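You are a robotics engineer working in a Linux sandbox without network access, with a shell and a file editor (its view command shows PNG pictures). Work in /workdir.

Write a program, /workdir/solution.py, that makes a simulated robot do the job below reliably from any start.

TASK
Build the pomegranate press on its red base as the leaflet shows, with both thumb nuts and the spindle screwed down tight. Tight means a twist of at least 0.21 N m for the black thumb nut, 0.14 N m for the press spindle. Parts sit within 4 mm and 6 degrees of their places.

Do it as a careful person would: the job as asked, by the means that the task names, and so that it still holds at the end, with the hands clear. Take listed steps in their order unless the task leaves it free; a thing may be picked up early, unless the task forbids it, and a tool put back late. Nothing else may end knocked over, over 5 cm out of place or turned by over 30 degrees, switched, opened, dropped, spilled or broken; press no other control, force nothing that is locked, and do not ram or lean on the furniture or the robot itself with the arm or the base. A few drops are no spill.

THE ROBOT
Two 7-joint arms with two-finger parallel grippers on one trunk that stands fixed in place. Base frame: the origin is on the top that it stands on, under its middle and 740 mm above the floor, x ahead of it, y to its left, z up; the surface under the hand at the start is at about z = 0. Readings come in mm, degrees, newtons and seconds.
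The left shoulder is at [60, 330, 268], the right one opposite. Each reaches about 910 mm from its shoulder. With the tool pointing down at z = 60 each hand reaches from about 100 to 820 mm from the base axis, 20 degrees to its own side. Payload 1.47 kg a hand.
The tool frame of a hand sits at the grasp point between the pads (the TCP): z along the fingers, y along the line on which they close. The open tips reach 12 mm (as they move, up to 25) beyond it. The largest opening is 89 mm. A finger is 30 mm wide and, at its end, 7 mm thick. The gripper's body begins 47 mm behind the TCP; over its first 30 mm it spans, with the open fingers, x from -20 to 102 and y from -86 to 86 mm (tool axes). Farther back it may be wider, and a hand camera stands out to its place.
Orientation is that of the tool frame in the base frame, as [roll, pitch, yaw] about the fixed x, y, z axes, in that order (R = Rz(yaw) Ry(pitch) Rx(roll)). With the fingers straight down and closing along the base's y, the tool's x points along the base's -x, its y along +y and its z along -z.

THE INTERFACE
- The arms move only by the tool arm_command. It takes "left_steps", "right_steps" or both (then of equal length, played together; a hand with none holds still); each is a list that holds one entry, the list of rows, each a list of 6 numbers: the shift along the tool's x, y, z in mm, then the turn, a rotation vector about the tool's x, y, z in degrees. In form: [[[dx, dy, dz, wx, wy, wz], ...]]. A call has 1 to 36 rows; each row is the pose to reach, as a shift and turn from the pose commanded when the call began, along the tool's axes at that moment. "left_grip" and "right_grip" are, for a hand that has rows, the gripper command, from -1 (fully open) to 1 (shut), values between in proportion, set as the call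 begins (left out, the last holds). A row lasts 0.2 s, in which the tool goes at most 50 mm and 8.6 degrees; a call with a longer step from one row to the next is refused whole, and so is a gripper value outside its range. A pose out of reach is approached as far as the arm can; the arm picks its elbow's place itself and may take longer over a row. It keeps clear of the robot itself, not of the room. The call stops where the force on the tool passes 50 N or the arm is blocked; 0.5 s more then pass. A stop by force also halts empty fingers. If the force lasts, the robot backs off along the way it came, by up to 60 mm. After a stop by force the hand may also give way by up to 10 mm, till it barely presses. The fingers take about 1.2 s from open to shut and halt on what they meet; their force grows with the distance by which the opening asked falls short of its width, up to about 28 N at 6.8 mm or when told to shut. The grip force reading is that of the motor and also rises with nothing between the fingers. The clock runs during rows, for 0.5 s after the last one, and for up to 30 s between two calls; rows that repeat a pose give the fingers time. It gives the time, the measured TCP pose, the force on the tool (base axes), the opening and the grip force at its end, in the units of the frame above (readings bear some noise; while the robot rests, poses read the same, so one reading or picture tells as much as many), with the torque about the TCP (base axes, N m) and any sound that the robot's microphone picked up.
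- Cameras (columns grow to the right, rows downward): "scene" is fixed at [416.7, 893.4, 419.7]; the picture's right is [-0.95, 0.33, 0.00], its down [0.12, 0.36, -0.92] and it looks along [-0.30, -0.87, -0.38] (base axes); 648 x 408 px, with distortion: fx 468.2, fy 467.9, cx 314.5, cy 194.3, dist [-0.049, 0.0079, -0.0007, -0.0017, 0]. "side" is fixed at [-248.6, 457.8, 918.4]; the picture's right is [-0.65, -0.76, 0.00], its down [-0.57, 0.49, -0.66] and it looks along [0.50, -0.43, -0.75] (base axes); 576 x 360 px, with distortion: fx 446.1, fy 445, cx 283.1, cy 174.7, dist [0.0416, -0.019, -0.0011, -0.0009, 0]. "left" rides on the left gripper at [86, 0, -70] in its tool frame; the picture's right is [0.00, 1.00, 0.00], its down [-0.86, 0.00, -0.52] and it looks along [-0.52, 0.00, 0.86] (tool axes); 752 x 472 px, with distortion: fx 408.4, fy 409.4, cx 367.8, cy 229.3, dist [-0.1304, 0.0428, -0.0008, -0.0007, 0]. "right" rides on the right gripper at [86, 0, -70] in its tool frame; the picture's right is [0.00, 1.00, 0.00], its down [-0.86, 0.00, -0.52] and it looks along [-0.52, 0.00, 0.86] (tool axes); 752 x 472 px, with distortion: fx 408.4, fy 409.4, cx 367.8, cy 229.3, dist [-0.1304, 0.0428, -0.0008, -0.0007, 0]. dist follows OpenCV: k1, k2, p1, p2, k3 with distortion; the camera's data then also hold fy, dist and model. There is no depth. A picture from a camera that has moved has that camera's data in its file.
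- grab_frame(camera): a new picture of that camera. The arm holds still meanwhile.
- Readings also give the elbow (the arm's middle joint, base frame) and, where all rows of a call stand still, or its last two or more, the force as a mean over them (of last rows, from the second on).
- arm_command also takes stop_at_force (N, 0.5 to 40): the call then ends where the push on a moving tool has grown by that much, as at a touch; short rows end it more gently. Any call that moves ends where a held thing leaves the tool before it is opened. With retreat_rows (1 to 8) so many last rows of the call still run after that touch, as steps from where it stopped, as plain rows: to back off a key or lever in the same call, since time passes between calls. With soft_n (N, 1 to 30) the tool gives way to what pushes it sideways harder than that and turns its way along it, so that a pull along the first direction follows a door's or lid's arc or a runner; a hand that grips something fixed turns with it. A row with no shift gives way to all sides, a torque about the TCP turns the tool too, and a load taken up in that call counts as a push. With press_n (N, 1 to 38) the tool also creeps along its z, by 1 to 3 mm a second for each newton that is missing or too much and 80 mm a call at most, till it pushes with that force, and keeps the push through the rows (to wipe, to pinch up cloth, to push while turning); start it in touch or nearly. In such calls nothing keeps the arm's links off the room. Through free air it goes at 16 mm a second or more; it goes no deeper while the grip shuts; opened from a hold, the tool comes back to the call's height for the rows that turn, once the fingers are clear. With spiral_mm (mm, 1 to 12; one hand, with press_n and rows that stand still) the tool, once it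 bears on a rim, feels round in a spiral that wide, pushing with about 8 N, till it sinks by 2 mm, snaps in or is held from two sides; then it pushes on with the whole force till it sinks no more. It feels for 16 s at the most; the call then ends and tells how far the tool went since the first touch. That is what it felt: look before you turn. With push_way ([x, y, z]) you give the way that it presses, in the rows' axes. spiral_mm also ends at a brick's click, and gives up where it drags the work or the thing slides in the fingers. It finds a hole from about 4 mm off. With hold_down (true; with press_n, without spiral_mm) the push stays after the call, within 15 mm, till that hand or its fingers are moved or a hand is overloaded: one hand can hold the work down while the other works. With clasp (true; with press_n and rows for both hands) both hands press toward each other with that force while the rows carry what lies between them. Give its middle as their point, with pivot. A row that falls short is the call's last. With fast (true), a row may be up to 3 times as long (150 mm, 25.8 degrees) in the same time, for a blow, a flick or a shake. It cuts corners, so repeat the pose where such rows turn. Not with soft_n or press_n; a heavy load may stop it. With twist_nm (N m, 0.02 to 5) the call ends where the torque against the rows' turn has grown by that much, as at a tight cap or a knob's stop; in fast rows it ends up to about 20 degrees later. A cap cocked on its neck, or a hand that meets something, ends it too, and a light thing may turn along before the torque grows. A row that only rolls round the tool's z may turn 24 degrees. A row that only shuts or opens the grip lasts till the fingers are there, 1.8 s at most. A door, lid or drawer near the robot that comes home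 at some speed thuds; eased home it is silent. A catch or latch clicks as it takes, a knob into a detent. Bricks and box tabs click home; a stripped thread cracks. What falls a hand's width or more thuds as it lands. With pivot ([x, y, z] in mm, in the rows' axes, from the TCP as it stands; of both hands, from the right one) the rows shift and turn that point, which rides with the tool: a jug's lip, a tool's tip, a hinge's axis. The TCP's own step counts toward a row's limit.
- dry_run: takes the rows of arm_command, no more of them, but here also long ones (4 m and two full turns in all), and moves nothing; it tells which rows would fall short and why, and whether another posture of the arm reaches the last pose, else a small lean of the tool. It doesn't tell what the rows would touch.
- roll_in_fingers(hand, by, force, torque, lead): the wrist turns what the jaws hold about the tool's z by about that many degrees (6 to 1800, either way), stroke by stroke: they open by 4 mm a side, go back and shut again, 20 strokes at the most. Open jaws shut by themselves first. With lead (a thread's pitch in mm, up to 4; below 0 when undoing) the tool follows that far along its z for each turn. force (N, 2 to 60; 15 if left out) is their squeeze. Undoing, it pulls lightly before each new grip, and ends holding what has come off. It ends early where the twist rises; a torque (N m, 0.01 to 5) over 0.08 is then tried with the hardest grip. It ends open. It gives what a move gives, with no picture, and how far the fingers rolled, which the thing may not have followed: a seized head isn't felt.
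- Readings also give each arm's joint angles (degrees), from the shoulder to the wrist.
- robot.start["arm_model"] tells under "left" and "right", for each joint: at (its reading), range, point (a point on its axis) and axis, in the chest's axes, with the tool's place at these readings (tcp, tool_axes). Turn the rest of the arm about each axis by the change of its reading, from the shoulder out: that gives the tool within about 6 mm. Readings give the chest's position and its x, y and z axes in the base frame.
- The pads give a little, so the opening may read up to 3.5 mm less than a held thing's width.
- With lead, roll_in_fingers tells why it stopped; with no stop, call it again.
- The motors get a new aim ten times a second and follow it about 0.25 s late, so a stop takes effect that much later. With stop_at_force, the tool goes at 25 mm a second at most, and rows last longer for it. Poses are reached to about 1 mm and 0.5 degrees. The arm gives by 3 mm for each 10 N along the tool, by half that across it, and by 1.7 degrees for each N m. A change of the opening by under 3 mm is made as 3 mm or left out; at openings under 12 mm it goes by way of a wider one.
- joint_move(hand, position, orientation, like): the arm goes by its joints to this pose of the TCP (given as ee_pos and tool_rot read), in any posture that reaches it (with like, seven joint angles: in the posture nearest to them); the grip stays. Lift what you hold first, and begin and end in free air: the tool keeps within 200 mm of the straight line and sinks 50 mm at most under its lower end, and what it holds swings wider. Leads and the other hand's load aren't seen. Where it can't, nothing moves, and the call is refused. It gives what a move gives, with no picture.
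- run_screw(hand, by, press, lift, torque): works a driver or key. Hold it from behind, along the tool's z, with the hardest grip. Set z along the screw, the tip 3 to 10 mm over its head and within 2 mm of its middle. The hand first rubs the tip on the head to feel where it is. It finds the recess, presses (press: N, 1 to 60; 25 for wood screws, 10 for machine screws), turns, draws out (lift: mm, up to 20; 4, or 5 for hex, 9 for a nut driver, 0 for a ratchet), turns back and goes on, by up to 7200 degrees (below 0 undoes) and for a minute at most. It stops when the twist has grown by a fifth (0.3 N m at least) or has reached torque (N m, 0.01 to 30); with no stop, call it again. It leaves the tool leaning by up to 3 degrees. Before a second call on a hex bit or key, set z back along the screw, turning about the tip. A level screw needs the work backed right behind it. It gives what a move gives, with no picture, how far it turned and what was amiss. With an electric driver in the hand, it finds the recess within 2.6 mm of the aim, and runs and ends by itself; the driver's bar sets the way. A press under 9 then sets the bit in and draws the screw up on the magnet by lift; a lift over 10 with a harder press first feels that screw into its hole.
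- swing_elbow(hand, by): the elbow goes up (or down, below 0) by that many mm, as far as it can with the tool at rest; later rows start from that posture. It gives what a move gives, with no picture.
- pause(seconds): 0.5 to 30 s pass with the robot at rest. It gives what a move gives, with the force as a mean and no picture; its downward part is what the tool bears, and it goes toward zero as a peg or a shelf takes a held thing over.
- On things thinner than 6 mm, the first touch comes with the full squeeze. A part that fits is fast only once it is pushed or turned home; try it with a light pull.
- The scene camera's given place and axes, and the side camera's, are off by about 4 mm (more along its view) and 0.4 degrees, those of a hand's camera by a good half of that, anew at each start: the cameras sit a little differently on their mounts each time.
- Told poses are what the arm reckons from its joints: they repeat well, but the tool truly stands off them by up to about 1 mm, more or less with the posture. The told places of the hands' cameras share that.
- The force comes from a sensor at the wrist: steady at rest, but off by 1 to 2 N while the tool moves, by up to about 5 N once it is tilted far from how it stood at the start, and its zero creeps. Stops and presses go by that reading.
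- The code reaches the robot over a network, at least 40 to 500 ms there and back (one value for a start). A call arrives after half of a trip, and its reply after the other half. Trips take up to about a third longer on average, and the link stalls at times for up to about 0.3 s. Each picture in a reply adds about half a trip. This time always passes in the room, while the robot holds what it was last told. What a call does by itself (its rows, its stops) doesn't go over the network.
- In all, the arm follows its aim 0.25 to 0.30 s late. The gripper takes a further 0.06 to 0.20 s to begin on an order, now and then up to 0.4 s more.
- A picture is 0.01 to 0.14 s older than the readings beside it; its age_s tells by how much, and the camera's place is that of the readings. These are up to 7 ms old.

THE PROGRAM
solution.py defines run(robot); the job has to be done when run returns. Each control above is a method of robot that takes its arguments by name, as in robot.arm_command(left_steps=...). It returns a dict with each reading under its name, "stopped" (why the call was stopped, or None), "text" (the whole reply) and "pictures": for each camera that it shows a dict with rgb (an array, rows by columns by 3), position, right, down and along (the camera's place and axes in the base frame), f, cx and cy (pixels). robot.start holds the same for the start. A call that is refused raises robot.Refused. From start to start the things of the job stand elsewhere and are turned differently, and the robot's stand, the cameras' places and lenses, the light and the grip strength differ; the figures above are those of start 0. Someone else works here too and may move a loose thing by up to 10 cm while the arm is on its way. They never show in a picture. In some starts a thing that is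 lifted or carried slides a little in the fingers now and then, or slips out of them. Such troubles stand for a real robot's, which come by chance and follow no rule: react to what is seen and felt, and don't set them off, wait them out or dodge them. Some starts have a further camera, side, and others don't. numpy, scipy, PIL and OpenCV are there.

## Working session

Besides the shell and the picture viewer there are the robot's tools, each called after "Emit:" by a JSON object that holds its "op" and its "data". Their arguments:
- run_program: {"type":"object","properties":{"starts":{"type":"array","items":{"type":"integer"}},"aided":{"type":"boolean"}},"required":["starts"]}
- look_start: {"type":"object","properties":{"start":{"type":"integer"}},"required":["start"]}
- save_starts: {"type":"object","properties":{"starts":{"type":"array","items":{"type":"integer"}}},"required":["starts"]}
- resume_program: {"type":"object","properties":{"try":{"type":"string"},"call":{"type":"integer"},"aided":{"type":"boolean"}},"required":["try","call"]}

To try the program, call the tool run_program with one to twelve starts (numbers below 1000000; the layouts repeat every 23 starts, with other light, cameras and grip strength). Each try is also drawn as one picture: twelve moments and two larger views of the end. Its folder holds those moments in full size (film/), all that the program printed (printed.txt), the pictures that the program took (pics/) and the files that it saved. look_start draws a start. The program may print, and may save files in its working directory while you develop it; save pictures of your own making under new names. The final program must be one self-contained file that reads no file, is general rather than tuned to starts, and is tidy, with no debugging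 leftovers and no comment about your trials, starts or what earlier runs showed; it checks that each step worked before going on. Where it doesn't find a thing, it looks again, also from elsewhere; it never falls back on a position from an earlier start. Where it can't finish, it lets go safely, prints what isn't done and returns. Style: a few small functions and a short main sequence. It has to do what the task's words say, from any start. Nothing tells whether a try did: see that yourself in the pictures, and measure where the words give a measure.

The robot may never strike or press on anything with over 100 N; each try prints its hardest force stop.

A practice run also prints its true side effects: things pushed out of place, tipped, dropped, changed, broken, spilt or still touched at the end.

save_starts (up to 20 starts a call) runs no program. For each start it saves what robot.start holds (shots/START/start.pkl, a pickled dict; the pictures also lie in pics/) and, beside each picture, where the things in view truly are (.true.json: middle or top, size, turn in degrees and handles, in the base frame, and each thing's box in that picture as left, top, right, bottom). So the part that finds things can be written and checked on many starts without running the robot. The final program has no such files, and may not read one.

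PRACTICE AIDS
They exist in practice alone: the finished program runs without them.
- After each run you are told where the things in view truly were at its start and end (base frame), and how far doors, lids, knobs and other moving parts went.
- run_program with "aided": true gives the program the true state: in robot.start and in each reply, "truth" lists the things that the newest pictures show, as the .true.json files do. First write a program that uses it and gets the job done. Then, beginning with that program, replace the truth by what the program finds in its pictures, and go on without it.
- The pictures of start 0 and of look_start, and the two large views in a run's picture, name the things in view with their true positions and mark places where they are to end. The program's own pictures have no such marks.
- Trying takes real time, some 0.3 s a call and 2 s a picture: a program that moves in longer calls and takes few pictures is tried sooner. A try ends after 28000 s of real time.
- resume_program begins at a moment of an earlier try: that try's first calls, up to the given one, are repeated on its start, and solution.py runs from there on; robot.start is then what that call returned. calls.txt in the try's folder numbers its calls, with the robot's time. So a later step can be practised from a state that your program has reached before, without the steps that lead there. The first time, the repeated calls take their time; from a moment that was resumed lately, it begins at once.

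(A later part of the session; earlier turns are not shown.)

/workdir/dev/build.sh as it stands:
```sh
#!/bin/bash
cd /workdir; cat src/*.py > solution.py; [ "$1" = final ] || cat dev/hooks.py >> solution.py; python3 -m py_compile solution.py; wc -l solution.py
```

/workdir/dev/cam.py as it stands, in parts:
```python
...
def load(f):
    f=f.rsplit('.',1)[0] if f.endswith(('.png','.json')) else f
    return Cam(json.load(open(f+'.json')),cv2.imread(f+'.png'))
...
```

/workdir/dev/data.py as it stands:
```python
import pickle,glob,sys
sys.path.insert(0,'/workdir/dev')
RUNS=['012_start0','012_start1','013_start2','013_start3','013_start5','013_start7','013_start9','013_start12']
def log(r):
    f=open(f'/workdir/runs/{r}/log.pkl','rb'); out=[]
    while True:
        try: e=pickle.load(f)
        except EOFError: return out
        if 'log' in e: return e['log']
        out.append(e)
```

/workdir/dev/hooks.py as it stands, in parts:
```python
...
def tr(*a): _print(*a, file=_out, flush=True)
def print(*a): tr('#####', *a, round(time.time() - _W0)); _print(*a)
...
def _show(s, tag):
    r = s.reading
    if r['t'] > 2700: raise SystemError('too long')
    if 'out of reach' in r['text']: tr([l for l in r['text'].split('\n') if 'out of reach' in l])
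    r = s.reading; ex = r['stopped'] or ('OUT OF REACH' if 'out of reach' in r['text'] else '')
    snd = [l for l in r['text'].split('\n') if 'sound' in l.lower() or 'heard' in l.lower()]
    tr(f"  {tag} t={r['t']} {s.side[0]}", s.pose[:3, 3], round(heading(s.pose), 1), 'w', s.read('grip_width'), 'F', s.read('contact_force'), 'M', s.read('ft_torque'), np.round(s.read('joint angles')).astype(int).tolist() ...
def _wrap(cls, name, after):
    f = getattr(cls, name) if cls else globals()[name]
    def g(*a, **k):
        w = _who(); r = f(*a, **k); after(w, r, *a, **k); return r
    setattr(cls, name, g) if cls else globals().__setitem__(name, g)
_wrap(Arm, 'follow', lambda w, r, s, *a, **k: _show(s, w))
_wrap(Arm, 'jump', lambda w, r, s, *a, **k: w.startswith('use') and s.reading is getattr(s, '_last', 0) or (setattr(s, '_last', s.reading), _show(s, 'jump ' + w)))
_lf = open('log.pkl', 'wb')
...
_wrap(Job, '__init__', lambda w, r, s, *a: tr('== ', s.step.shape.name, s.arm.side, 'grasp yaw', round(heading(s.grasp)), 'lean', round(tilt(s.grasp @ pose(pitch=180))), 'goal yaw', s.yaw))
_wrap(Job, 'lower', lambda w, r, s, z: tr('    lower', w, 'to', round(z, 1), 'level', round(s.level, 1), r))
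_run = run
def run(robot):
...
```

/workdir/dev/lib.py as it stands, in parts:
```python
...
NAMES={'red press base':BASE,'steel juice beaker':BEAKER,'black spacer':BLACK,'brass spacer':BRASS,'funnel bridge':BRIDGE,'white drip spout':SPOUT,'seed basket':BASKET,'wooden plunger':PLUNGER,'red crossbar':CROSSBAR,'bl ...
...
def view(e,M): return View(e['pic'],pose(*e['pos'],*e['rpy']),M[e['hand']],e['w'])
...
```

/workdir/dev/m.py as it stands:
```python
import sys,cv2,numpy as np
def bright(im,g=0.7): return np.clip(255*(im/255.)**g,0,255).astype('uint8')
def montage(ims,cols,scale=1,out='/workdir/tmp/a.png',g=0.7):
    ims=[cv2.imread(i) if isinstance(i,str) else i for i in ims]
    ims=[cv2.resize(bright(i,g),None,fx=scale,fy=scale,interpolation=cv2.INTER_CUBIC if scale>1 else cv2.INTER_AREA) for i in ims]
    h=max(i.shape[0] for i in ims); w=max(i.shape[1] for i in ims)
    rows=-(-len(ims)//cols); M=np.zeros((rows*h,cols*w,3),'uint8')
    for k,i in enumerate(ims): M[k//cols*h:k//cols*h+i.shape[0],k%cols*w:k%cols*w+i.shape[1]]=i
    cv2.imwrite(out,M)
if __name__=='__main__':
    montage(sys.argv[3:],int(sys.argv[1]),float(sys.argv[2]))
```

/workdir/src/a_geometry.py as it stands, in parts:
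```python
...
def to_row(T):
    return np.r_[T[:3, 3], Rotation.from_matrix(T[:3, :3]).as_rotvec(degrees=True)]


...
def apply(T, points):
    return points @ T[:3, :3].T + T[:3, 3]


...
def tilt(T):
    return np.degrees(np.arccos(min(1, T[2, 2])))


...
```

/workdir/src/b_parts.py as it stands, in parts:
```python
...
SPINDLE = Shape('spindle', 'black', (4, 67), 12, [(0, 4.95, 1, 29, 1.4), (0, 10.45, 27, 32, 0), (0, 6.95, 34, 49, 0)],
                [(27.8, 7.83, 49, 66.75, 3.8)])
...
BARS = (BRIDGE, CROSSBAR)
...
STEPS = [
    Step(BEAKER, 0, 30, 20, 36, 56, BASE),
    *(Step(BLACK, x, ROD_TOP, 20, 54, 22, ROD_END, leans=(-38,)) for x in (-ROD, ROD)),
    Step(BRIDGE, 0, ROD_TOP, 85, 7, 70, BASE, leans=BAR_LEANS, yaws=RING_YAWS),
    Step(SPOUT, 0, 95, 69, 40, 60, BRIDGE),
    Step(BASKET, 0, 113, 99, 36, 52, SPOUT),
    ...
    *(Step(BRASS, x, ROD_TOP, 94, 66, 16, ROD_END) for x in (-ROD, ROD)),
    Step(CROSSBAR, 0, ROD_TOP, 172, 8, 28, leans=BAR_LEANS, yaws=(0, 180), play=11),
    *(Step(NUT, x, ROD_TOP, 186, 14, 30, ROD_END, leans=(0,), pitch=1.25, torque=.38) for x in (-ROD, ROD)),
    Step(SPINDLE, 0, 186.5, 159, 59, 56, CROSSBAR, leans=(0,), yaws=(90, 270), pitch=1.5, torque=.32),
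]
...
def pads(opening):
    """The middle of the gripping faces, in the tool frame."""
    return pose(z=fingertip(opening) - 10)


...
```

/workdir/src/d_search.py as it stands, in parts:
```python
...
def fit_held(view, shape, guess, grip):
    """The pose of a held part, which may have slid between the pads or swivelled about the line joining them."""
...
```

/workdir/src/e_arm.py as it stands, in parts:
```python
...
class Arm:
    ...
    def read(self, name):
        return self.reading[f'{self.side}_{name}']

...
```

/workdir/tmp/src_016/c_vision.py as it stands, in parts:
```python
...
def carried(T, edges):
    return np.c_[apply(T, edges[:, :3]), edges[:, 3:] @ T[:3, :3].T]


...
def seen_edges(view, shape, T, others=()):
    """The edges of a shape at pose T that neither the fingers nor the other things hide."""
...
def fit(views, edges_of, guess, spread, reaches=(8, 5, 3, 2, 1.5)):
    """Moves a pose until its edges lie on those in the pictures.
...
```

```bash
cd /workdir; sed -i 's/yaws=(0, 180), play=11/yaws=(0, 180), play=8/; s/ROD_END, leans=(0,), pitch/ROD_END, leans=(0, -6), pitch/; s/CROSSBAR, leans=(0,), yaws/CROSSBAR, leans=(0, -6), yaws/' src/b_parts.py
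python3 - <<'E'
p='dev/hooks.py'; s=open(p).read()
a=s.index("_wrap(Job, 'lower'"); b=s.index("_run = run")
s=s[:a]+"""_wrap(Job, 'enter', lambda w, r, s, z: tr('    ENTER to', round(z, 1), 'level', round(s.level, 1), r))
_wrap(Job, 'feel_round', lambda w, r, s, z: tr('    FEEL at', round(z, 1), 'level', round(s.level, 1), 'slant', round(s.slant, 1)))
_wrap(Job, 'set_down', lambda w, r, s, z: tr('    DOWN rest', round(s.step.rest, 1), 'level', round(s.level, 1), r))
_wrap(Job, 'start_thread', lambda w, r, s: tr('    THREAD', r))
_wrap(Job, 'wrench', lambda w, r, s, z: tr('    WRENCH', r, 'twist', round(s.arm.read('ft_torque')[2] - z, 3), 'turned', round(sys._getframe(2).f_locals.get('turned', 0))))
"""+s[b:]
s=s.replace("_wrap(Arm, 'jump', lambda w, r, s, *a, **k: w.startswith('use') and s.reading is getattr(s, '_last', 0) or (setattr(s, '_last', s.reading), _show(s, 'jump ' + w)))","_wrap(Arm, 'move_joints', lambda w, r, s, *a, **k: _show(s, 'joints ' + w))")
open(p,'w').write(s)
E
cat > dev/t_slip2.py <<'E'
from lib import *
import time
SH={s.name:s for s in NAMES.values()}; W={st.shape.name:st.width for st in STEPS}
D=pickle.load(open('/workdir/tmp/held.pkl','rb')); E=[]; t0=time.time()
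for d in D:
    if d['n']=='spindle' and d['i']!=159: continue
    v=view(d['e'],d['M']); S=SH[d['n']]; T,q=fit_held(v,S,d['g'],v.hand@pads(W[d['n']])); err=d['t']['centre']-apply(T,np.array([0,0,S.height/2]))
    ch=T[:3,3]-d['T'][:3,3]; E.append(norm(ch))
    if d.get('odd') or norm(ch)>.5: print(d['s'],d['i'],d['n'],f"q {d['q']:.2f}->{q:.2f}",'err',err,'change',ch,'tilt',round(tilt(T),1),d['t']['tilt'])
print(len(E),np.median(E),(time.time()-t0)/len(E))
E
python3 dev/t_slip2.py; python3 dev/t_plan.py 6 18; dev/build.sh
```

```text
6 34 funnel bridge q 0.79->0.79 err [-0.78  0.32 -0.31] change [0. 0. 0.] tilt 10.3 10
6 46 funnel bridge q 0.70->0.70 err [0.51 0.86 0.27] change [0. 0. 0.] tilt 13.5 13
8 37 black spacer q 0.88->0.86 err [ 0.23 -0.05  0.06] change [ 0.52 -0.29  0.42] tilt 0.4 1
10 114 thumb nut q 0.61->0.64 err [-0.86  0.69  1.08] change [-0.23  0.27  0.47] tilt 0.2 0
13 92 crossbar q 0.85->0.85 err [-0.7   0.49  0.72] change [0. 0. 0.] tilt 4.7 5
17 74 brass spacer q 0.79->0.77 err [-0.28 -0.   -1.33] change [-0.16  0.46 -0.41] tilt 0.3 1
17 159 spindle q 0.36->0.83 err [-0.03 -0.5   0.15] change [-1.89  0.08 -6.92] tilt 0.0 0
18 20 black spacer q 0.84->0.84 err [ 1.83 -1.06 -0.47] change [ 0.03 -0.01  0.01] tilt 0.2 3
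18 65 plunger q 0.25->0.68 err [ 0.53 -0.12 -0.01] change [-0.6   0.63 -6.25] tilt 1.1 2
105 0.011645651941405941 0.8931426184517997
6 [256.  89.] -94 be r30:15 sp r38:17 sp r38:17 br l12:12 sp r0:14 ba r0:20 pl l0:12 sp r0:17 sp r0:18 cr l12:15 nu l0:13 nu l0:10 sp r6:19
18 [270. 128.] -93 be r30:15 sp r38:17 sp r38:17 br l6:16 sp r0:14 ba r0:19 pl l15:8 sp r0:17 sp r0:18 cr l6:1 nu l6:3 nu r0:4 sp r6:20
1173 solution.py
```

```bash
cd /workdir; cat > dev/t_slip3.py <<'E'
from lib import *
import collections
SH={s.name:s for s in NAMES.values()}; W={st.shape.name:st.width for st in STEPS}
D=pickle.load(open('/workdir/tmp/held.pkl','rb')); g=collections.defaultdict(list)
for d in D:
    S=SH[d['n']]
    if S in BARS or S is SPINDLE: continue
    v=view(d['e'],d['M']); grip=v.hand@pads(W[d['n']]); local=inv(grip)@d['g']; o=[]
    for sw in (3,8):
        T,q=fit([v],lambda _,T:carried(local,seen_edges(v,S,T@local)),grip,(2,.5,2,.5,sw,.5),(10,6,4,3,2,2,2,1.5)); o+=[to_row(inv(grip)@T)[4],q]
    if d['t']['tilt']>0: print(d['s'],d['i'],d['tag'],d['n'],d['t']['tilt'],round(tilt(d['g']),1),np.array(o))
    else: g[d['n']].append(o)
for n,a in g.items(): a=np.array(a); print(n,len(a),a.mean(0),a.std(0),np.sort(a[:,0]).round(1))
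E
python3 dev/t_slip3.py
```

```text
8 31 measure<seat black spacer 1 0.2 [1.22 0.83 1.57 0.83]
8 37 measure<seat black spacer 1 0.4 [1.51 0.9  0.28 0.88]
8 79 measure<carry brass spacer 1 0.5 [0.21 0.84 0.21 0.85]
8 152 measure<seat thumb nut 1 0.5 [0.29 0.49 0.32 0.49]
17 68 measure<seat brass spacer 1 0.3 [0.38 0.81 0.4  0.81]
17 74 measure<align brass spacer 1 0.3 [0.98 0.85 0.99 0.85]
18 20 measure<carry black spacer 3 0.2 [-0.2   0.83 -0.33  0.83]
18 25 measure<seat black spacer 2 0.2 [-0.75  0.87 -0.95  0.88]
18 51 measure<carry drip spout 1 0.4 [-0.03  0.82 -0.03  0.82]
18 65 measure<lift plunger 2 0.1 [ 0.03  0.25 -0.07  0.24]
18 77 measure<lift plunger 1 0.4 [-0.05  0.71 -0.05  0.7 ]
juice beaker 6 [0.1  0.82 0.11 0.82] [0.36 0.03 0.36 0.03] [-0.5 -0.1 -0.   0.2  0.4  0.6]
black spacer 13 [0.25 0.89 0.15 0.89] [0.59 0.05 0.72 0.05] [-0.4 -0.4 -0.3 -0.3 -0.1 -0.1  0.   0.3  0.4  0.8  1.   1.1  1.3]
seed basket 9 [0.17 0.86 0.16 0.86] [0.54 0.08 0.53 0.07] [-0.4 -0.2 -0.1 -0.1 -0.1  0.2  0.3  0.3  1.6]
brass spacer 14 [-0.17  0.86 -0.17  0.86] [0.18 0.05 0.18 0.04] [-0.4 -0.4 -0.3 -0.3 -0.3 -0.3 -0.2 -0.2 -0.2 -0.1 -0.1  0.   0.1  0.2]
thumb nut 21 [0.76 0.57 0.84 0.57] [0.24 0.06 0.28 0.05] [0.4 0.5 0.5 0.5 0.5 0.5 0.6 0.6 0.7 0.7 0.7 0.7 0.8 0.8 0.9 0.9 0.9 1.  1.1 1.3 1.3]
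drip spout 3 [-0.09  0.82 -0.09  0.82] [0.07 0.05 0.07 0.05] [-0.1 -0.1  0. ]
plunger 2 [-0.21  0.73 -0.2   0.72] [0.25 0.08 0.25 0.08] [-0.5  0. ]
```

```bash
cd /workdir && wc -l src/*.py solution.py && cat src/a_geometry.py src/b_parts.py
```

```text
   155 src/a_geometry.py
   131 src/b_parts.py
   117 src/c_vision.py
   106 src/d_search.py
   166 src/e_arm.py
    98 src/f_bench.py
   340 src/g_job.py
  1173 solution.py
  2286 total
"""Builds the pomegranate press on its base, part by part, guided by the two hand cameras.

Lengths are in mm and angles in degrees. A pose is a 4 x 4 matrix in the robot's base frame.
A part's own frame lies in the middle of its underside, with x along its length and z up.
"""
from contextlib import suppress
from dataclasses import dataclass, field

import cv2
import numpy as np
from numpy.linalg import inv, norm
from scipy.spatial.transform import Rotation


class Trouble(Exception):
    """A step did not work out."""


# ---------------------------------------------------------------- poses

def pose(x=0, y=0, z=0, roll=0, pitch=0, yaw=0):
    T = np.eye(4)
    T[:3, :3] = Rotation.from_euler('xyz', [roll, pitch, yaw], degrees=True).as_matrix()
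    T[:3, 3] = x, y, z
    return T


def from_row(row):
    """The pose given by a shift and a rotation vector."""
    T = pose(*row[:3])
    T[:3, :3] = Rotation.from_rotvec(row[3:], degrees=True).as_matrix()
    return T


def to_row(T):
    return np.r_[T[:3, 3], Rotation.from_matrix(T[:3, :3]).as_rotvec(degrees=True)]


def between(A, B, share):
    return A @ from_row(share * to_row(inv(A) @ B))


def apply(T, points):
    return points @ T[:3, :3].T + T[:3, 3]


def wrap(angle):
    return (angle + 180) % 360 - 180


def heading(T):
    return np.degrees(np.arctan2(-T[0, 1], T[1, 1]))


def tilt(T):
    return np.degrees(np.arccos(min(1, T[2, 2])))


def direction(angle):
    return np.array([np.cos(np.radians(angle)), np.sin(np.radians(angle))])


def apart(A, B):
    """The distance between two poses as seen from above."""
    return norm(A[:2, 3] - B[:2, 3])


def raised(T, by):
    return pose(z=by) @ T


def at_height(T, z):
    return raised(T, z - T[2, 3])


def pointing_down(x, y, z, yaw, lean=0):
    """A hand pose; a lean of 25 makes its camera look straight down."""
    return pose(x, y, z, 0, lean, yaw) @ pose(pitch=180)


# ---------------------------------------------------------------- shapes

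def circle(x, radius, z):
    """Edge points, each as a place and a direction."""
    a = np.linspace(0, 2 * np.pi, int(16 + 2 * radius), endpoint=False)
    return np.c_[x + radius * np.cos(a), radius * np.sin(a), z + 0 * a, -np.sin(a), np.cos(a), 0 * a]


def segment(start, end, spacing=2.5):
    way = np.subtract(end, start)
    n = int(norm(way) / spacing) + 1
    return np.c_[start + np.outer((np.arange(n) + .5) / n, way), np.tile(way / norm(way), (n, 1))]


def rectangle(a, b, z):
    corners = [(a, b, z), (-a, b, z), (-a, -b, z), (a, -b, z)]
    return np.vstack([segment(corners[i - 1], corners[i]) for i in range(4)])


def rounded(edges, eye, middle, rounding):
    """Grows a solid's top and bottom edges by their rounding; rounded ones show only in its silhouette."""
    outward = np.cross(edges[:, 3:], eye - edges[:, :3])
    outward *= (np.sign((outward * np.cross(edges[:, 3:], (0, 0, 1))).sum(1)) / norm(outward, axis=1))[:, None]
    edges[:, :3] += rounding * outward
    return edges[rounding * outward[:, 2] * (edges[:, 2] - middle) >= 0]


def flanks(eye, x, radius, low, high):
    """The two straight sides of an upright cylinder as seen from the eye."""
    toward = np.arctan2(eye[1], eye[0] - x)
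    spread = np.arccos(radius / max(radius, np.hypot(eye[1], eye[0] - x)))
    feet = [(x + radius * np.cos(a), radius * np.sin(a)) for a in (toward - spread, toward + spread)]
    return np.vstack([segment((*foot, low), (*foot, high)) for foot in feet])


def sight_lines(points, eye, reach):
    """Samples on the way from each point to the eye, closer together near the point."""
    way = eye - points
    share = np.linspace(0, 1, 60) ** 2 * reach / norm(way, axis=1)[:, None]
    return points[:, None] + way[:, None] * np.minimum(share, 1)[..., None]


@dataclass(eq=False)
class Shape:
    name: str
    colour: str
    patch: tuple                                    # radius and height of a ring that shows this colour
    stands_at: float                                # height of its underside at the start
    cylinders: list = field(default_factory=list)   # x, radius, low, high, rounding
    slabs: list = field(default_factory=list)       # half length, half width, low, high, rounding
    rims: list = field(default_factory=list)        # x, radius, z

    @property
    def height(self):
        return max(solid[3] for solid in self.cylinders + self.slabs)

    def contains(self, points, skin=.2):
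        x, y, z = np.moveaxis(points, -1, 0)
        inside = np.zeros(x.shape, bool)
        for at, radius, low, high, r in self.cylinders:
            inside |= np.max([np.hypot(x - at, y) - radius, low - z, z - high], 0) < -skin - .3 * r
        for a, b, low, high, r in self.slabs:
            inside |= np.max([abs(x) - a, abs(y) - b, low - z, z - high], 0) < -skin - .3 * r
        return inside

    def outline(self, eye):
        """The edge points that face the eye, which is given in the shape's own frame."""
        edges = [circle(x, radius, z) for x, radius, z in self.rims if eye[2] - z > norm(eye[:2] - (x, 0)) / 8]
        for x, radius, low, high, r in self.cylinders:
            edges += [rounded(circle(x, radius - r, z), eye, (low + high) / 2, r) for z in (low + r, high - r)]
            edges += [flanks(eye, x, radius, low + r, high - r)]
        for a, b, low, high, r in self.slabs:
            edges += [rounded(rectangle(a - r, b - r, z), eye, (low + high) / 2, r) for z in (low + r, high - r)]
        edges = np.vstack(edges)
        return edges[~self.contains(sight_lines(edges[:, :3], eye, 70)).any(1)]


# Ranges of redness, blueness and lightness, as logarithms relative to the table's wood.
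COLOURS = {'red': ((0, .15, -3), (3, .7, 1)), 'brass': ((-.4, -3, -2), (.4, -.2, 2)),
           'black': ((-.45, .17, -2), (-.08, .55, -.15)), 'grey': ((-.45, .15, -1.6), (-.08, .55, .3)),
           'white': ((-.45, .15, -.6), (-.08, .55, 2)), 'brown': ((-.12, .05, -1.5), (.3, .35, -.1))}

ROD, ROD_TOP = 78, 194
BASE = Shape('base', 'red', (44, 20), 0, [(x, 3.85, 20, 191, .1) for x in (-ROD, ROD)], [(105, 57.5, 0, 20, 3)],
             [(x, 3, ROD_TOP) for x in (-ROD, ROD)])
ROD_END = Shape('rod', 'grey', (2, ROD_TOP), 0, [(0, 3.85, 165, 191, .1)], [], [(0, 3, ROD_TOP)])
BEAKER = Shape('juice beaker', 'grey', (15, 52), 0, [(0, 27.9, 1.6, 52, 0)], [], [(0, 26.4, 52)])
BLACK = Shape('black spacer', 'black', (7, 66), 9, [(0, 10.85, 0, 65.8, .2)], [], [(0, 4.5, 66)])
BRASS = Shape('brass spacer', 'brass', (6.2, 78), 9, [(0, 7.9, 0, 78, 0)], [], [(0, 4.45, 78)])
BRIDGE = Shape('funnel bridge', 'white', (28, 10), 13, [(0, 34.95, 0, 10, 0)], [(91.8, 13.75, .5, 8.8, 0)],
               [(0, 21.75, 10), (-ROD, 5, 8.8), (ROD, 5, 8.8)])
SPOUT = Shape('drip spout', 'white', (15, 44), 12, [(0, 29.9, 27, 44, 0)], [], [(0, 27.75, 44)])
BASKET = Shape('seed basket', 'red', (15, 50), 0, [(0, 25.85, 1.6, 50, 0)], [], [(0, 24.2, 50)])
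PLUNGER = Shape('plunger', 'brown', (11, 34), 0, [(0, 22.4, 1.6, 7, 0), (0, 12.35, 7, 34, 0)], [], [(0, 9.3, 34)])
CROSSBAR = Shape('crossbar', 'brass', (9, 14.5), 14, [], [(91.9, 13.9, 0, 14, 0)],
                 [(0, 12.45, 14.5), (0, 5.55, 14.5), (-ROD, 4.85, 14), (ROD, 4.85, 14)])
NUT = Shape('thumb nut', 'black', (8, 18), 0, [(0, 15.1, -1, 17.3, 3.2)], [], [(0, 13.1, 18)])
SPINDLE = Shape('spindle', 'black', (4, 67), 12, [(0, 4.95, 1, 29, 1.4), (0, 10.45, 27, 32, 0), (0, 6.95, 34, 49, 0)],
                [(27.8, 7.83, 49, 66.75, 3.8)])
CROWN = Shape('mill crown', 'white', (15, 50), 0, [(0, 27, 0, 50, 3)], [], [(0, 3.5, 50)])
BARS = (BRIDGE, CROSSBAR)


@dataclass(eq=False)
class Thing:
    shape: Shape
    pose: np.ndarray


@dataclass(eq=False)
class Step:
    shape: Shape
    along: float                    # its place along the base
    entry: float                    # height of its underside as it meets what it goes onto or into
    seat: float                     # height of its underside in the end
    grip_height: float
    width: float
    onto: Shape = None              # what it is centred on by sight, unless it hides that from the camera
    leans: tuple = (0, -15, -30)    # leans of the hand to choose from
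    yaws: tuple = ()                # turns of the hand on the part to choose from; any if empty
    play: float = 16                # how much wider than the part the fingers open for it
    pitch: float = 0                # of its thread
    torque: float = 0               # N m

    @property
    def rest(self):
        """The height of its underside when it has been set down, before any turning."""
        return self.seat + self.pitch * THREAD_TURN / 360


THREAD_TURN = 2100                  # about how far the nuts and the spindle turn from first touch to tight
BAR_LEANS = (0, -6, -12, -18)
RING_YAWS = tuple(end + side * off for end in (0, 180) for side in (-1, 1) for off in (20, 25, 30, 35))
STEPS = [
    Step(BEAKER, 0, 30, 20, 36, 56, BASE),
    *(Step(BLACK, x, ROD_TOP, 20, 54, 22, ROD_END, leans=(-38,)) for x in (-ROD, ROD)),
    Step(BRIDGE, 0, ROD_TOP, 85, 7, 70, BASE, leans=BAR_LEANS, yaws=RING_YAWS),
    Step(SPOUT, 0, 95, 69, 40, 60, BRIDGE),
    Step(BASKET, 0, 113, 99, 36, 52, SPOUT),
    Step(PLUNGER, 0, 149, 131, 31.5, 25, BASKET),
    *(Step(BRASS, x, ROD_TOP, 94, 66, 16, ROD_END) for x in (-ROD, ROD)),
    Step(CROSSBAR, 0, ROD_TOP, 172, 8, 28, leans=BAR_LEANS, yaws=(0, 180), play=8),
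    *(Step(NUT, x, ROD_TOP, 186, 14, 30, ROD_END, leans=(0, -6), pitch=1.25, torque=.38) for x in (-ROD, ROD)),
    Step(SPINDLE, 0, 186.5, 159, 59, 56, CROSSBAR, leans=(0, -6), yaws=(90, 270), pitch=1.5, torque=.32),
]


# ---------------------------------------------------------------- the gripper

CAMERA = pose(86, 0, -70, pitch=-31.13) @ pose(yaw=90)


def fingertip(opening):
    """How far the fingertips reach beyond the TCP."""
    return np.sqrt(55 ** 2 - (opening / 2 - 9) ** 2) - 30


def finger_boxes(opening):
    """Boxes in the tool frame, each as the low and high ends of x, y and z."""
    a, t = opening / 2, fingertip(opening)
    one = np.array([(-15, 15, a, a + 7, t - 11, t), (-15, 15, a, a + 14, t - 40, t - 11),
                    (-15, 15, a, a + 26, t - 60, t - 35), (-15, 15, 0, a + 45, t - 85, t - 60)])
    return np.vstack([one, one[:, [0, 1, 3, 2, 4, 5]] * [1, 1, -1, -1, 1, 1]])


def finger_edges(opening):
    t, edges = fingertip(opening), []
    for side in (-1, 1):
        pad, back, knuckle = (side * (opening / 2 + d) for d in (.16, 7.05, 13.83))
        edges += [segment((15.39, pad + 2.5 * side, t - 1.67), (15.39, back - .7 * side, t - 1.67), .8),
                  segment((12, pad, t - .52), (-11, pad, t - .52), 1.5),
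                  segment((15.39, back, t - 3), (15.39, back, t - 16), 1.1),
                  segment((-15.08, pad, t - 4), (-15.08, pad, t - 32), 1.8),
                  segment((7.61, knuckle, t - 16), (7.61, knuckle, t - 32), 1.6)]
    return np.vstack(edges)


def pads(opening):
    """The middle of the gripping faces, in the tool frame."""
    return pose(z=fingertip(opening) - 10)


def hand_boxes(opening):
    body = [(-21, 30, -50, 50, -82, -47), (-37, 37, -50, 50, -150, -82), (-56, -33, -16, 16, -118, -82),
            (74, 110, -16, 16, -101, -65), (30, 92, -10, 10, -117, -101), (-45, 45, -45, 45, -310, -150)]
    return np.vstack([finger_boxes(opening), body])


def post(x, y, radius, low, high):
    """Points on an upright cylinder."""
    rings = [circle(x, radius, z)[::3, :3] + (0, y, 0) for z in np.arange(high, low, -np.clip(radius / 3, 8, 20))]
    return np.vstack(rings + [(x, y, high)])


def surface(thing):
    posts = [post(x, 0, radius, low, high) for x, radius, low, high, _ in thing.shape.cylinders]
    slabs = [rectangle(a, b, high)[::3, :3] for a, b, _, high, _ in thing.shape.slabs]
    return apply(thing.pose, np.vstack(posts + slabs))


def clearance(T, boxes, obstacles):
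    """The distance from boxes at pose T to the nearest obstacle point, up to 20 mm; below 0 if they overlap."""
    points = apply(inv(T), obstacles)
    points = points[((points > boxes[:, ::2].min(0) - 20) & (points < boxes[:, 1::2].max(0) + 20)).all(1), None]
    outside = np.maximum(boxes[:, ::2] - points, points - boxes[:, 1::2])
    return (norm(outside.clip(0), axis=2) + outside.max(2).clip(None, 0)).min(initial=20)
```

```bash
cd /workdir && cat src/c_vision.py src/d_search.py
```

```text
# ---------------------------------------------------------------- vision

SEEN = .38      # the share of a thing's edges that must show for it to count as there
CELL = 1.25
TABLE_X, TABLE_Y = np.arange(-80, 620, CELL), np.arange(-520, 640, CELL)


def carried(T, edges):
    return np.c_[apply(T, edges[:, :3]), edges[:, 3:] @ T[:3, :3].T]


class View:
    """A picture from a hand camera."""

    def __init__(self, picture, hand, mount, opening):
        self.lens, self.hand, self.wood = picture, hand, None
        self.camera = hand @ mount
        self.eye = self.camera[:3, 3]
        self.image = cv2.GaussianBlur(picture['rgb'].astype(np.float32), (0, 0), .7)
        self.free = np.pad(np.ones(np.subtract(self.image.shape[:2], 8), np.uint8), 4)
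        for box in finger_boxes(opening) if opening else ():
            corners = np.array(np.meshgrid(*box.reshape(3, 2))).reshape(3, -1).T
            cv2.fillConvexPoly(self.free, cv2.convexHull(self.pixels(apply(hand, corners)).astype(np.int32)), 0)

    def pixels(self, points):
        local = apply(inv(self.camera), points)
        x, y = np.moveaxis(local[..., :2] / np.maximum(local[..., 2:], 1), -1, 0)
        k1, k2, p1, p2, k3 = self.lens['dist']
        r = np.minimum(x * x + y * y, 3)
        bend = 1 + r * (k1 + r * (k2 + r * k3))
        u = x * bend + 2 * p1 * x * y + p2 * (r + 2 * x * x)
        v = y * bend + 2 * p2 * x * y + p1 * (r + 2 * y * y)
        return np.stack([self.lens['f'] * u + self.lens['cx'], self.lens['fy'] * v + self.lens['cy']], -1).clip(-1e4, 1e4)

    def edge_pixels(self, edges):
        """Where edge points show in the picture, and the way across the edge there."""
        at = self.pixels(edges[..., :3])
        across = (self.pixels(edges[..., :3] + .1 * edges[..., 3:]) - at)[..., ::-1] * (1, -1)
        return at, across / (norm(across, axis=-1, keepdims=True) + 1e-9)

    def shows(self, points):
        return sample(self.free, self.pixels(points), cv2.INTER_NEAREST) > 0

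    def table_colour(self):
        points = np.mgrid[100:420:8, -400:450:8, 0:1].reshape(3, -1).T
        return np.median(sample(self.image, self.pixels(points[self.shows(points)])), 0) + 2

    def nearest_edges(self, at, across, reach):
        """For each pixel, the offset of the best edge across it, and how distinct that edge is (0 to 1)."""
        steps = np.arange(-reach - 1, reach + 1.01, .25)
        line = at[:, None] + steps[:, None] * across[:, None]
        along = across[:, None, ::-1] * (1, -1)
        before, middle, after = (sample(self.image, line + k * along) for k in (-1, 0, 1))
        profile = (before + middle + after) / 3
        slope = norm(profile[:, 4:] - profile[:, :-4], axis=2)
        peak = (slope[:, 1:-1] >= slope[:, 2:]) & (slope[:, 1:-1] > slope[:, :-2])
        k = np.argmax(peak * slope[:, 1:-1] * np.exp(-(steps[3:-3] / reach) ** 2), 1)
        i = np.arange(len(k))
        left, top, right = slope[i, k], slope[i, k + 1], slope[i, k + 2]
        offset = steps[k + 3] + .125 * (left - right) / np.minimum(left - 2 * top + right, -1e-6)
        askew = norm((after - before)[i, k + 3], axis=1)
        return offset.clip(-reach, reach), peak[i, k] * top ** 2 / (top ** 2 + askew ** 2 + 16)


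def sample(image, at, method=cv2.INTER_CUBIC):
    rows = at.astype(np.float32).reshape(len(at), -1, 2)
    chunks = [cv2.remap(image, rows[i:i + 30000], None, method) for i in range(0, len(rows), 30000)]
    return np.concatenate(chunks).reshape(at.shape[:-1] + image.shape[2:])


def seen_edges(view, shape, T, others=()):
    """The edges of a shape at pose T that neither the fingers nor the other things hide."""
    edges = shape.outline(apply(inv(T), view.eye))
    points = apply(T, edges[:, :3])
    seen = view.shows(points)
    lines = sight_lines(points, view.eye, 300)
    for other in others:
        seen &= ~other.shape.contains(apply(inv(other.pose), lines), -.5).any(1)
    return edges[seen]


def fit(views, edges_of, guess, spread, reaches=(8, 5, 3, 2, 1.5)):
    """Moves a pose until its edges lie on those in the pictures.

    spread tells how far the guess may be off, as a shift and turn along its own axes.
    Returns the pose and the share of the edges that the pictures bear out.
    """
    T, prior = guess, np.diag(1 / np.square(spread))
    for reach in reaches:
        found = []
        for view in views:
            edges = edges_of(view, T)
            if len(edges):
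                at, across = view.edge_pixels(carried(T, edges))
                slopes = [((view.pixels(apply(T @ from_row(d / 1000), edges[:, :3])) - at) * across).sum(1) * 1000
                          for d in np.eye(6)]
                found.append(np.column_stack([*view.nearest_edges(at, across, reach), *slopes]))
        if sum(map(len, found)) < 15:
            return guess, 0
        found = np.vstack(found)
        offset, strength, J, step = found[:, 0], found[:, 1], found[:, 2:], np.zeros(6)
        for _ in range(6):
            weight = strength / (1 + ((offset - J @ step) * 4 / reach) ** 2)
            step = np.linalg.solve(J.T @ (J * weight[:, None]) + prior,
                                   J.T @ (weight * offset) - prior @ to_row(inv(guess) @ T))
        T = T @ from_row(step)
    return T, np.mean(strength * (abs(offset - J @ step) < 1.2))


def camera_mount(picture, opening):
    """The camera's true place on the hand, from where the open fingers show."""
    view = View(picture, np.eye(4), CAMERA, 0)
    edges = carried(inv(CAMERA), finger_edges(opening))
    T, _ = fit([view], lambda *_: edges, CAMERA, (3, 3, 3, .3, .3, .3), (25, 20, 12, 8, 4, 2, 2))
    return CAMERA @ inv(T) @ CAMERA


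def edge_directions(image, blur):
    """The doubled angle of the edge at each pixel, as a vector that is about 1 long on clear edges."""
    x, y = cv2.Sobel(image, -1, 1, 0, scale=.125), cv2.Sobel(image, -1, 0, 1, scale=.125)
    xx, yy, xy = (cv2.GaussianBlur(cv2.transform(a, np.ones((1, 3))), (0, 0), blur) for a in (x * x, y * y, x * y))
    return np.dstack([xx - yy, 2 * xy]) / (xx + yy + 12 / blur)[..., None]


def doubled(across):
    x, y = np.moveaxis(across, -1, 0)
    return np.stack([x * x - y * y, 2 * x * y], -1)


def correlate(plane, edges, weights):
    """The weighted mean of a map over the given edge points, for every place that they can be shifted to."""
    cells = np.round(edges[:, 1::-1] / CELL).astype(int)
    half = abs(cells).max()
    kernel = np.zeros((2 * half + 1,) * 2)
    np.add.at(kernel, tuple((cells + half).T), weights / len(edges))
    return cv2.filter2D(np.float32(plane), -1, kernel)


def map_from_above(views, shape):
    """Edge directions and the shape's colour over the table, at the height of the shape's top face."""
    x, y = (axis.reshape(-1, 8).mean(1) for axis in (TABLE_X, TABLE_Y))
    grid = np.dstack(np.broadcast_arrays(x, y[:, None], shape.stands_at + shape.patch[1]))
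    total = 0
    for view in views:
        at = cv2.resize(np.float32(view.pixels(grid)), None, fx=8, fy=8)
        seen, image = sample(view.free, at, cv2.INTER_NEAREST), sample(view.image, at, cv2.INTER_LINEAR)
        tone = cv2.transform(cv2.log((image + 2) / view.wood), np.array([(1., -1, 0), (0, -1, 1), (0, 1, 0)]))
        coloured = cv2.inRange(tone, *COLOURS[shape.colour]) > 0
        total = total + np.dstack([edge_directions(image, .7), coloured, seen]) * seen[..., None]
    return total[..., :2] / (total[..., 3:] + .01), total[..., 2] / (total[..., 3] + .01)


def match_from_above(views, shape):
    """For each place on the table, how well the shape's top face matches the pictures there, and at which yaw."""
    directions, coloured = map_from_above(views, shape)
    top = shape.outline(np.array([0, .1, 1e4]))
    top = top[abs(top[:, 2] - shape.patch[1]) < 5]
    best, best_yaw = np.zeros((2, *coloured.shape), np.float32)
    for yaw in np.arange(-180, 0, 200 / shape.slabs[0][0] if shape.slabs else 180):
        edges = carried(pose(yaw=yaw), top)
        score = sum(correlate(directions[..., i], edges, -doubled(edges[:, 3:5])[:, i]) for i in (0, 1))
        best_yaw[score > best] = yaw
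        best = np.maximum(best, score)
    within = correlate(coloured, circle(0, *shape.patch), 1)
    around = correlate(coloured, circle(0, norm(top[:, :2], axis=1).max() + 8, 0), 1)
    return best * np.minimum(within / .6, 1) * (1 - around / 2), best_yaw


def find(views, shape, how_many, known):
    """Up to so many things of this shape that stand upright somewhere clear of the known ones."""
    score, yaw = match_from_above(views, shape)
    found, tried = [], [thing.pose for thing in known]
    while len(found) < how_many:
        for T in tried:
            score[np.hypot(TABLE_X - T[0, 3], TABLE_Y[:, None] - T[1, 3]) < 24] = 0
        row, column = np.unravel_index(score.argmax(), score.shape)
        if score[row, column] < .45:
            break
        tried.append(pose(TABLE_X[column], TABLE_Y[row], shape.stands_at, yaw=yaw[row, column]))
        T, quality = fit_upright(views, shape, tried[-1], known)
        if quality > SEEN:
            found.append(Thing(shape, T))
    return found


def fit_shape(views, shape, guess, spread, others):
    return fit(views, lambda view, T: seen_edges(view, shape, T, others), guess, spread)


def fit_upright(views, shape, guess, others):
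    return fit_shape(views, shape, guess, (3, 3, .7, .01, .01, 3 if shape.slabs else .01), others)


def fit_placed(views, shape, guess, others):
    """Like fit_upright, for a thing whose height is known."""
    return fit_shape(views, shape, guess, (2, 2, .02, .002, .002, .7 if shape.slabs else .002), others)


def fit_held(view, shape, guess, grip):
    """The pose of a held part, which may have slid between the pads or swivelled about the line joining them."""
    local = inv(grip) @ guess

    def refine(start, swivel=3.):
        spread = (2, .5, 2, .5, swivel, 3 if shape in (BRIDGE, SPINDLE) else .5)
        return fit([view], lambda _, T: carried(local, seen_edges(view, shape, T @ local)), start, spread,
                   (10, 6, 4, 3, 2, 2))

    edges = carried(local, seen_edges(view, shape, guess))[::2]
    slips = [grip @ pose(x, 0, z, pitch=pitch, yaw=yaw) for yaw in ((-6, -3, 0, 3, 6) if shape is BRIDGE else (0,))
             for x in range(-6, 7, 3) for z in range(-6, 10, 3) for pitch in range(-36, 37, 3)]
    at, across = view.edge_pixels(np.array([carried(T, edges) for T in slips]))
    scores = (sample(edge_directions(view.image, 3), at) * doubled(across)).sum(2).mean(1)
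    T, quality = refine(grip)
    for start in [raised(grip, -down) for down in (4, 7, 10)] + [slips[k] for k in np.argsort(-scores)[:5]]:
        other, its_quality = refine(start)
        if its_quality > quality + .1:
            T, quality = other, its_quality
    if shape not in BARS and abs(to_row(inv(grip) @ T)[4]) < 2:
        T[:3, :3] = grip[:3, :3]
        T, quality = refine(T, swivel=.02)
    return T @ local, quality
```

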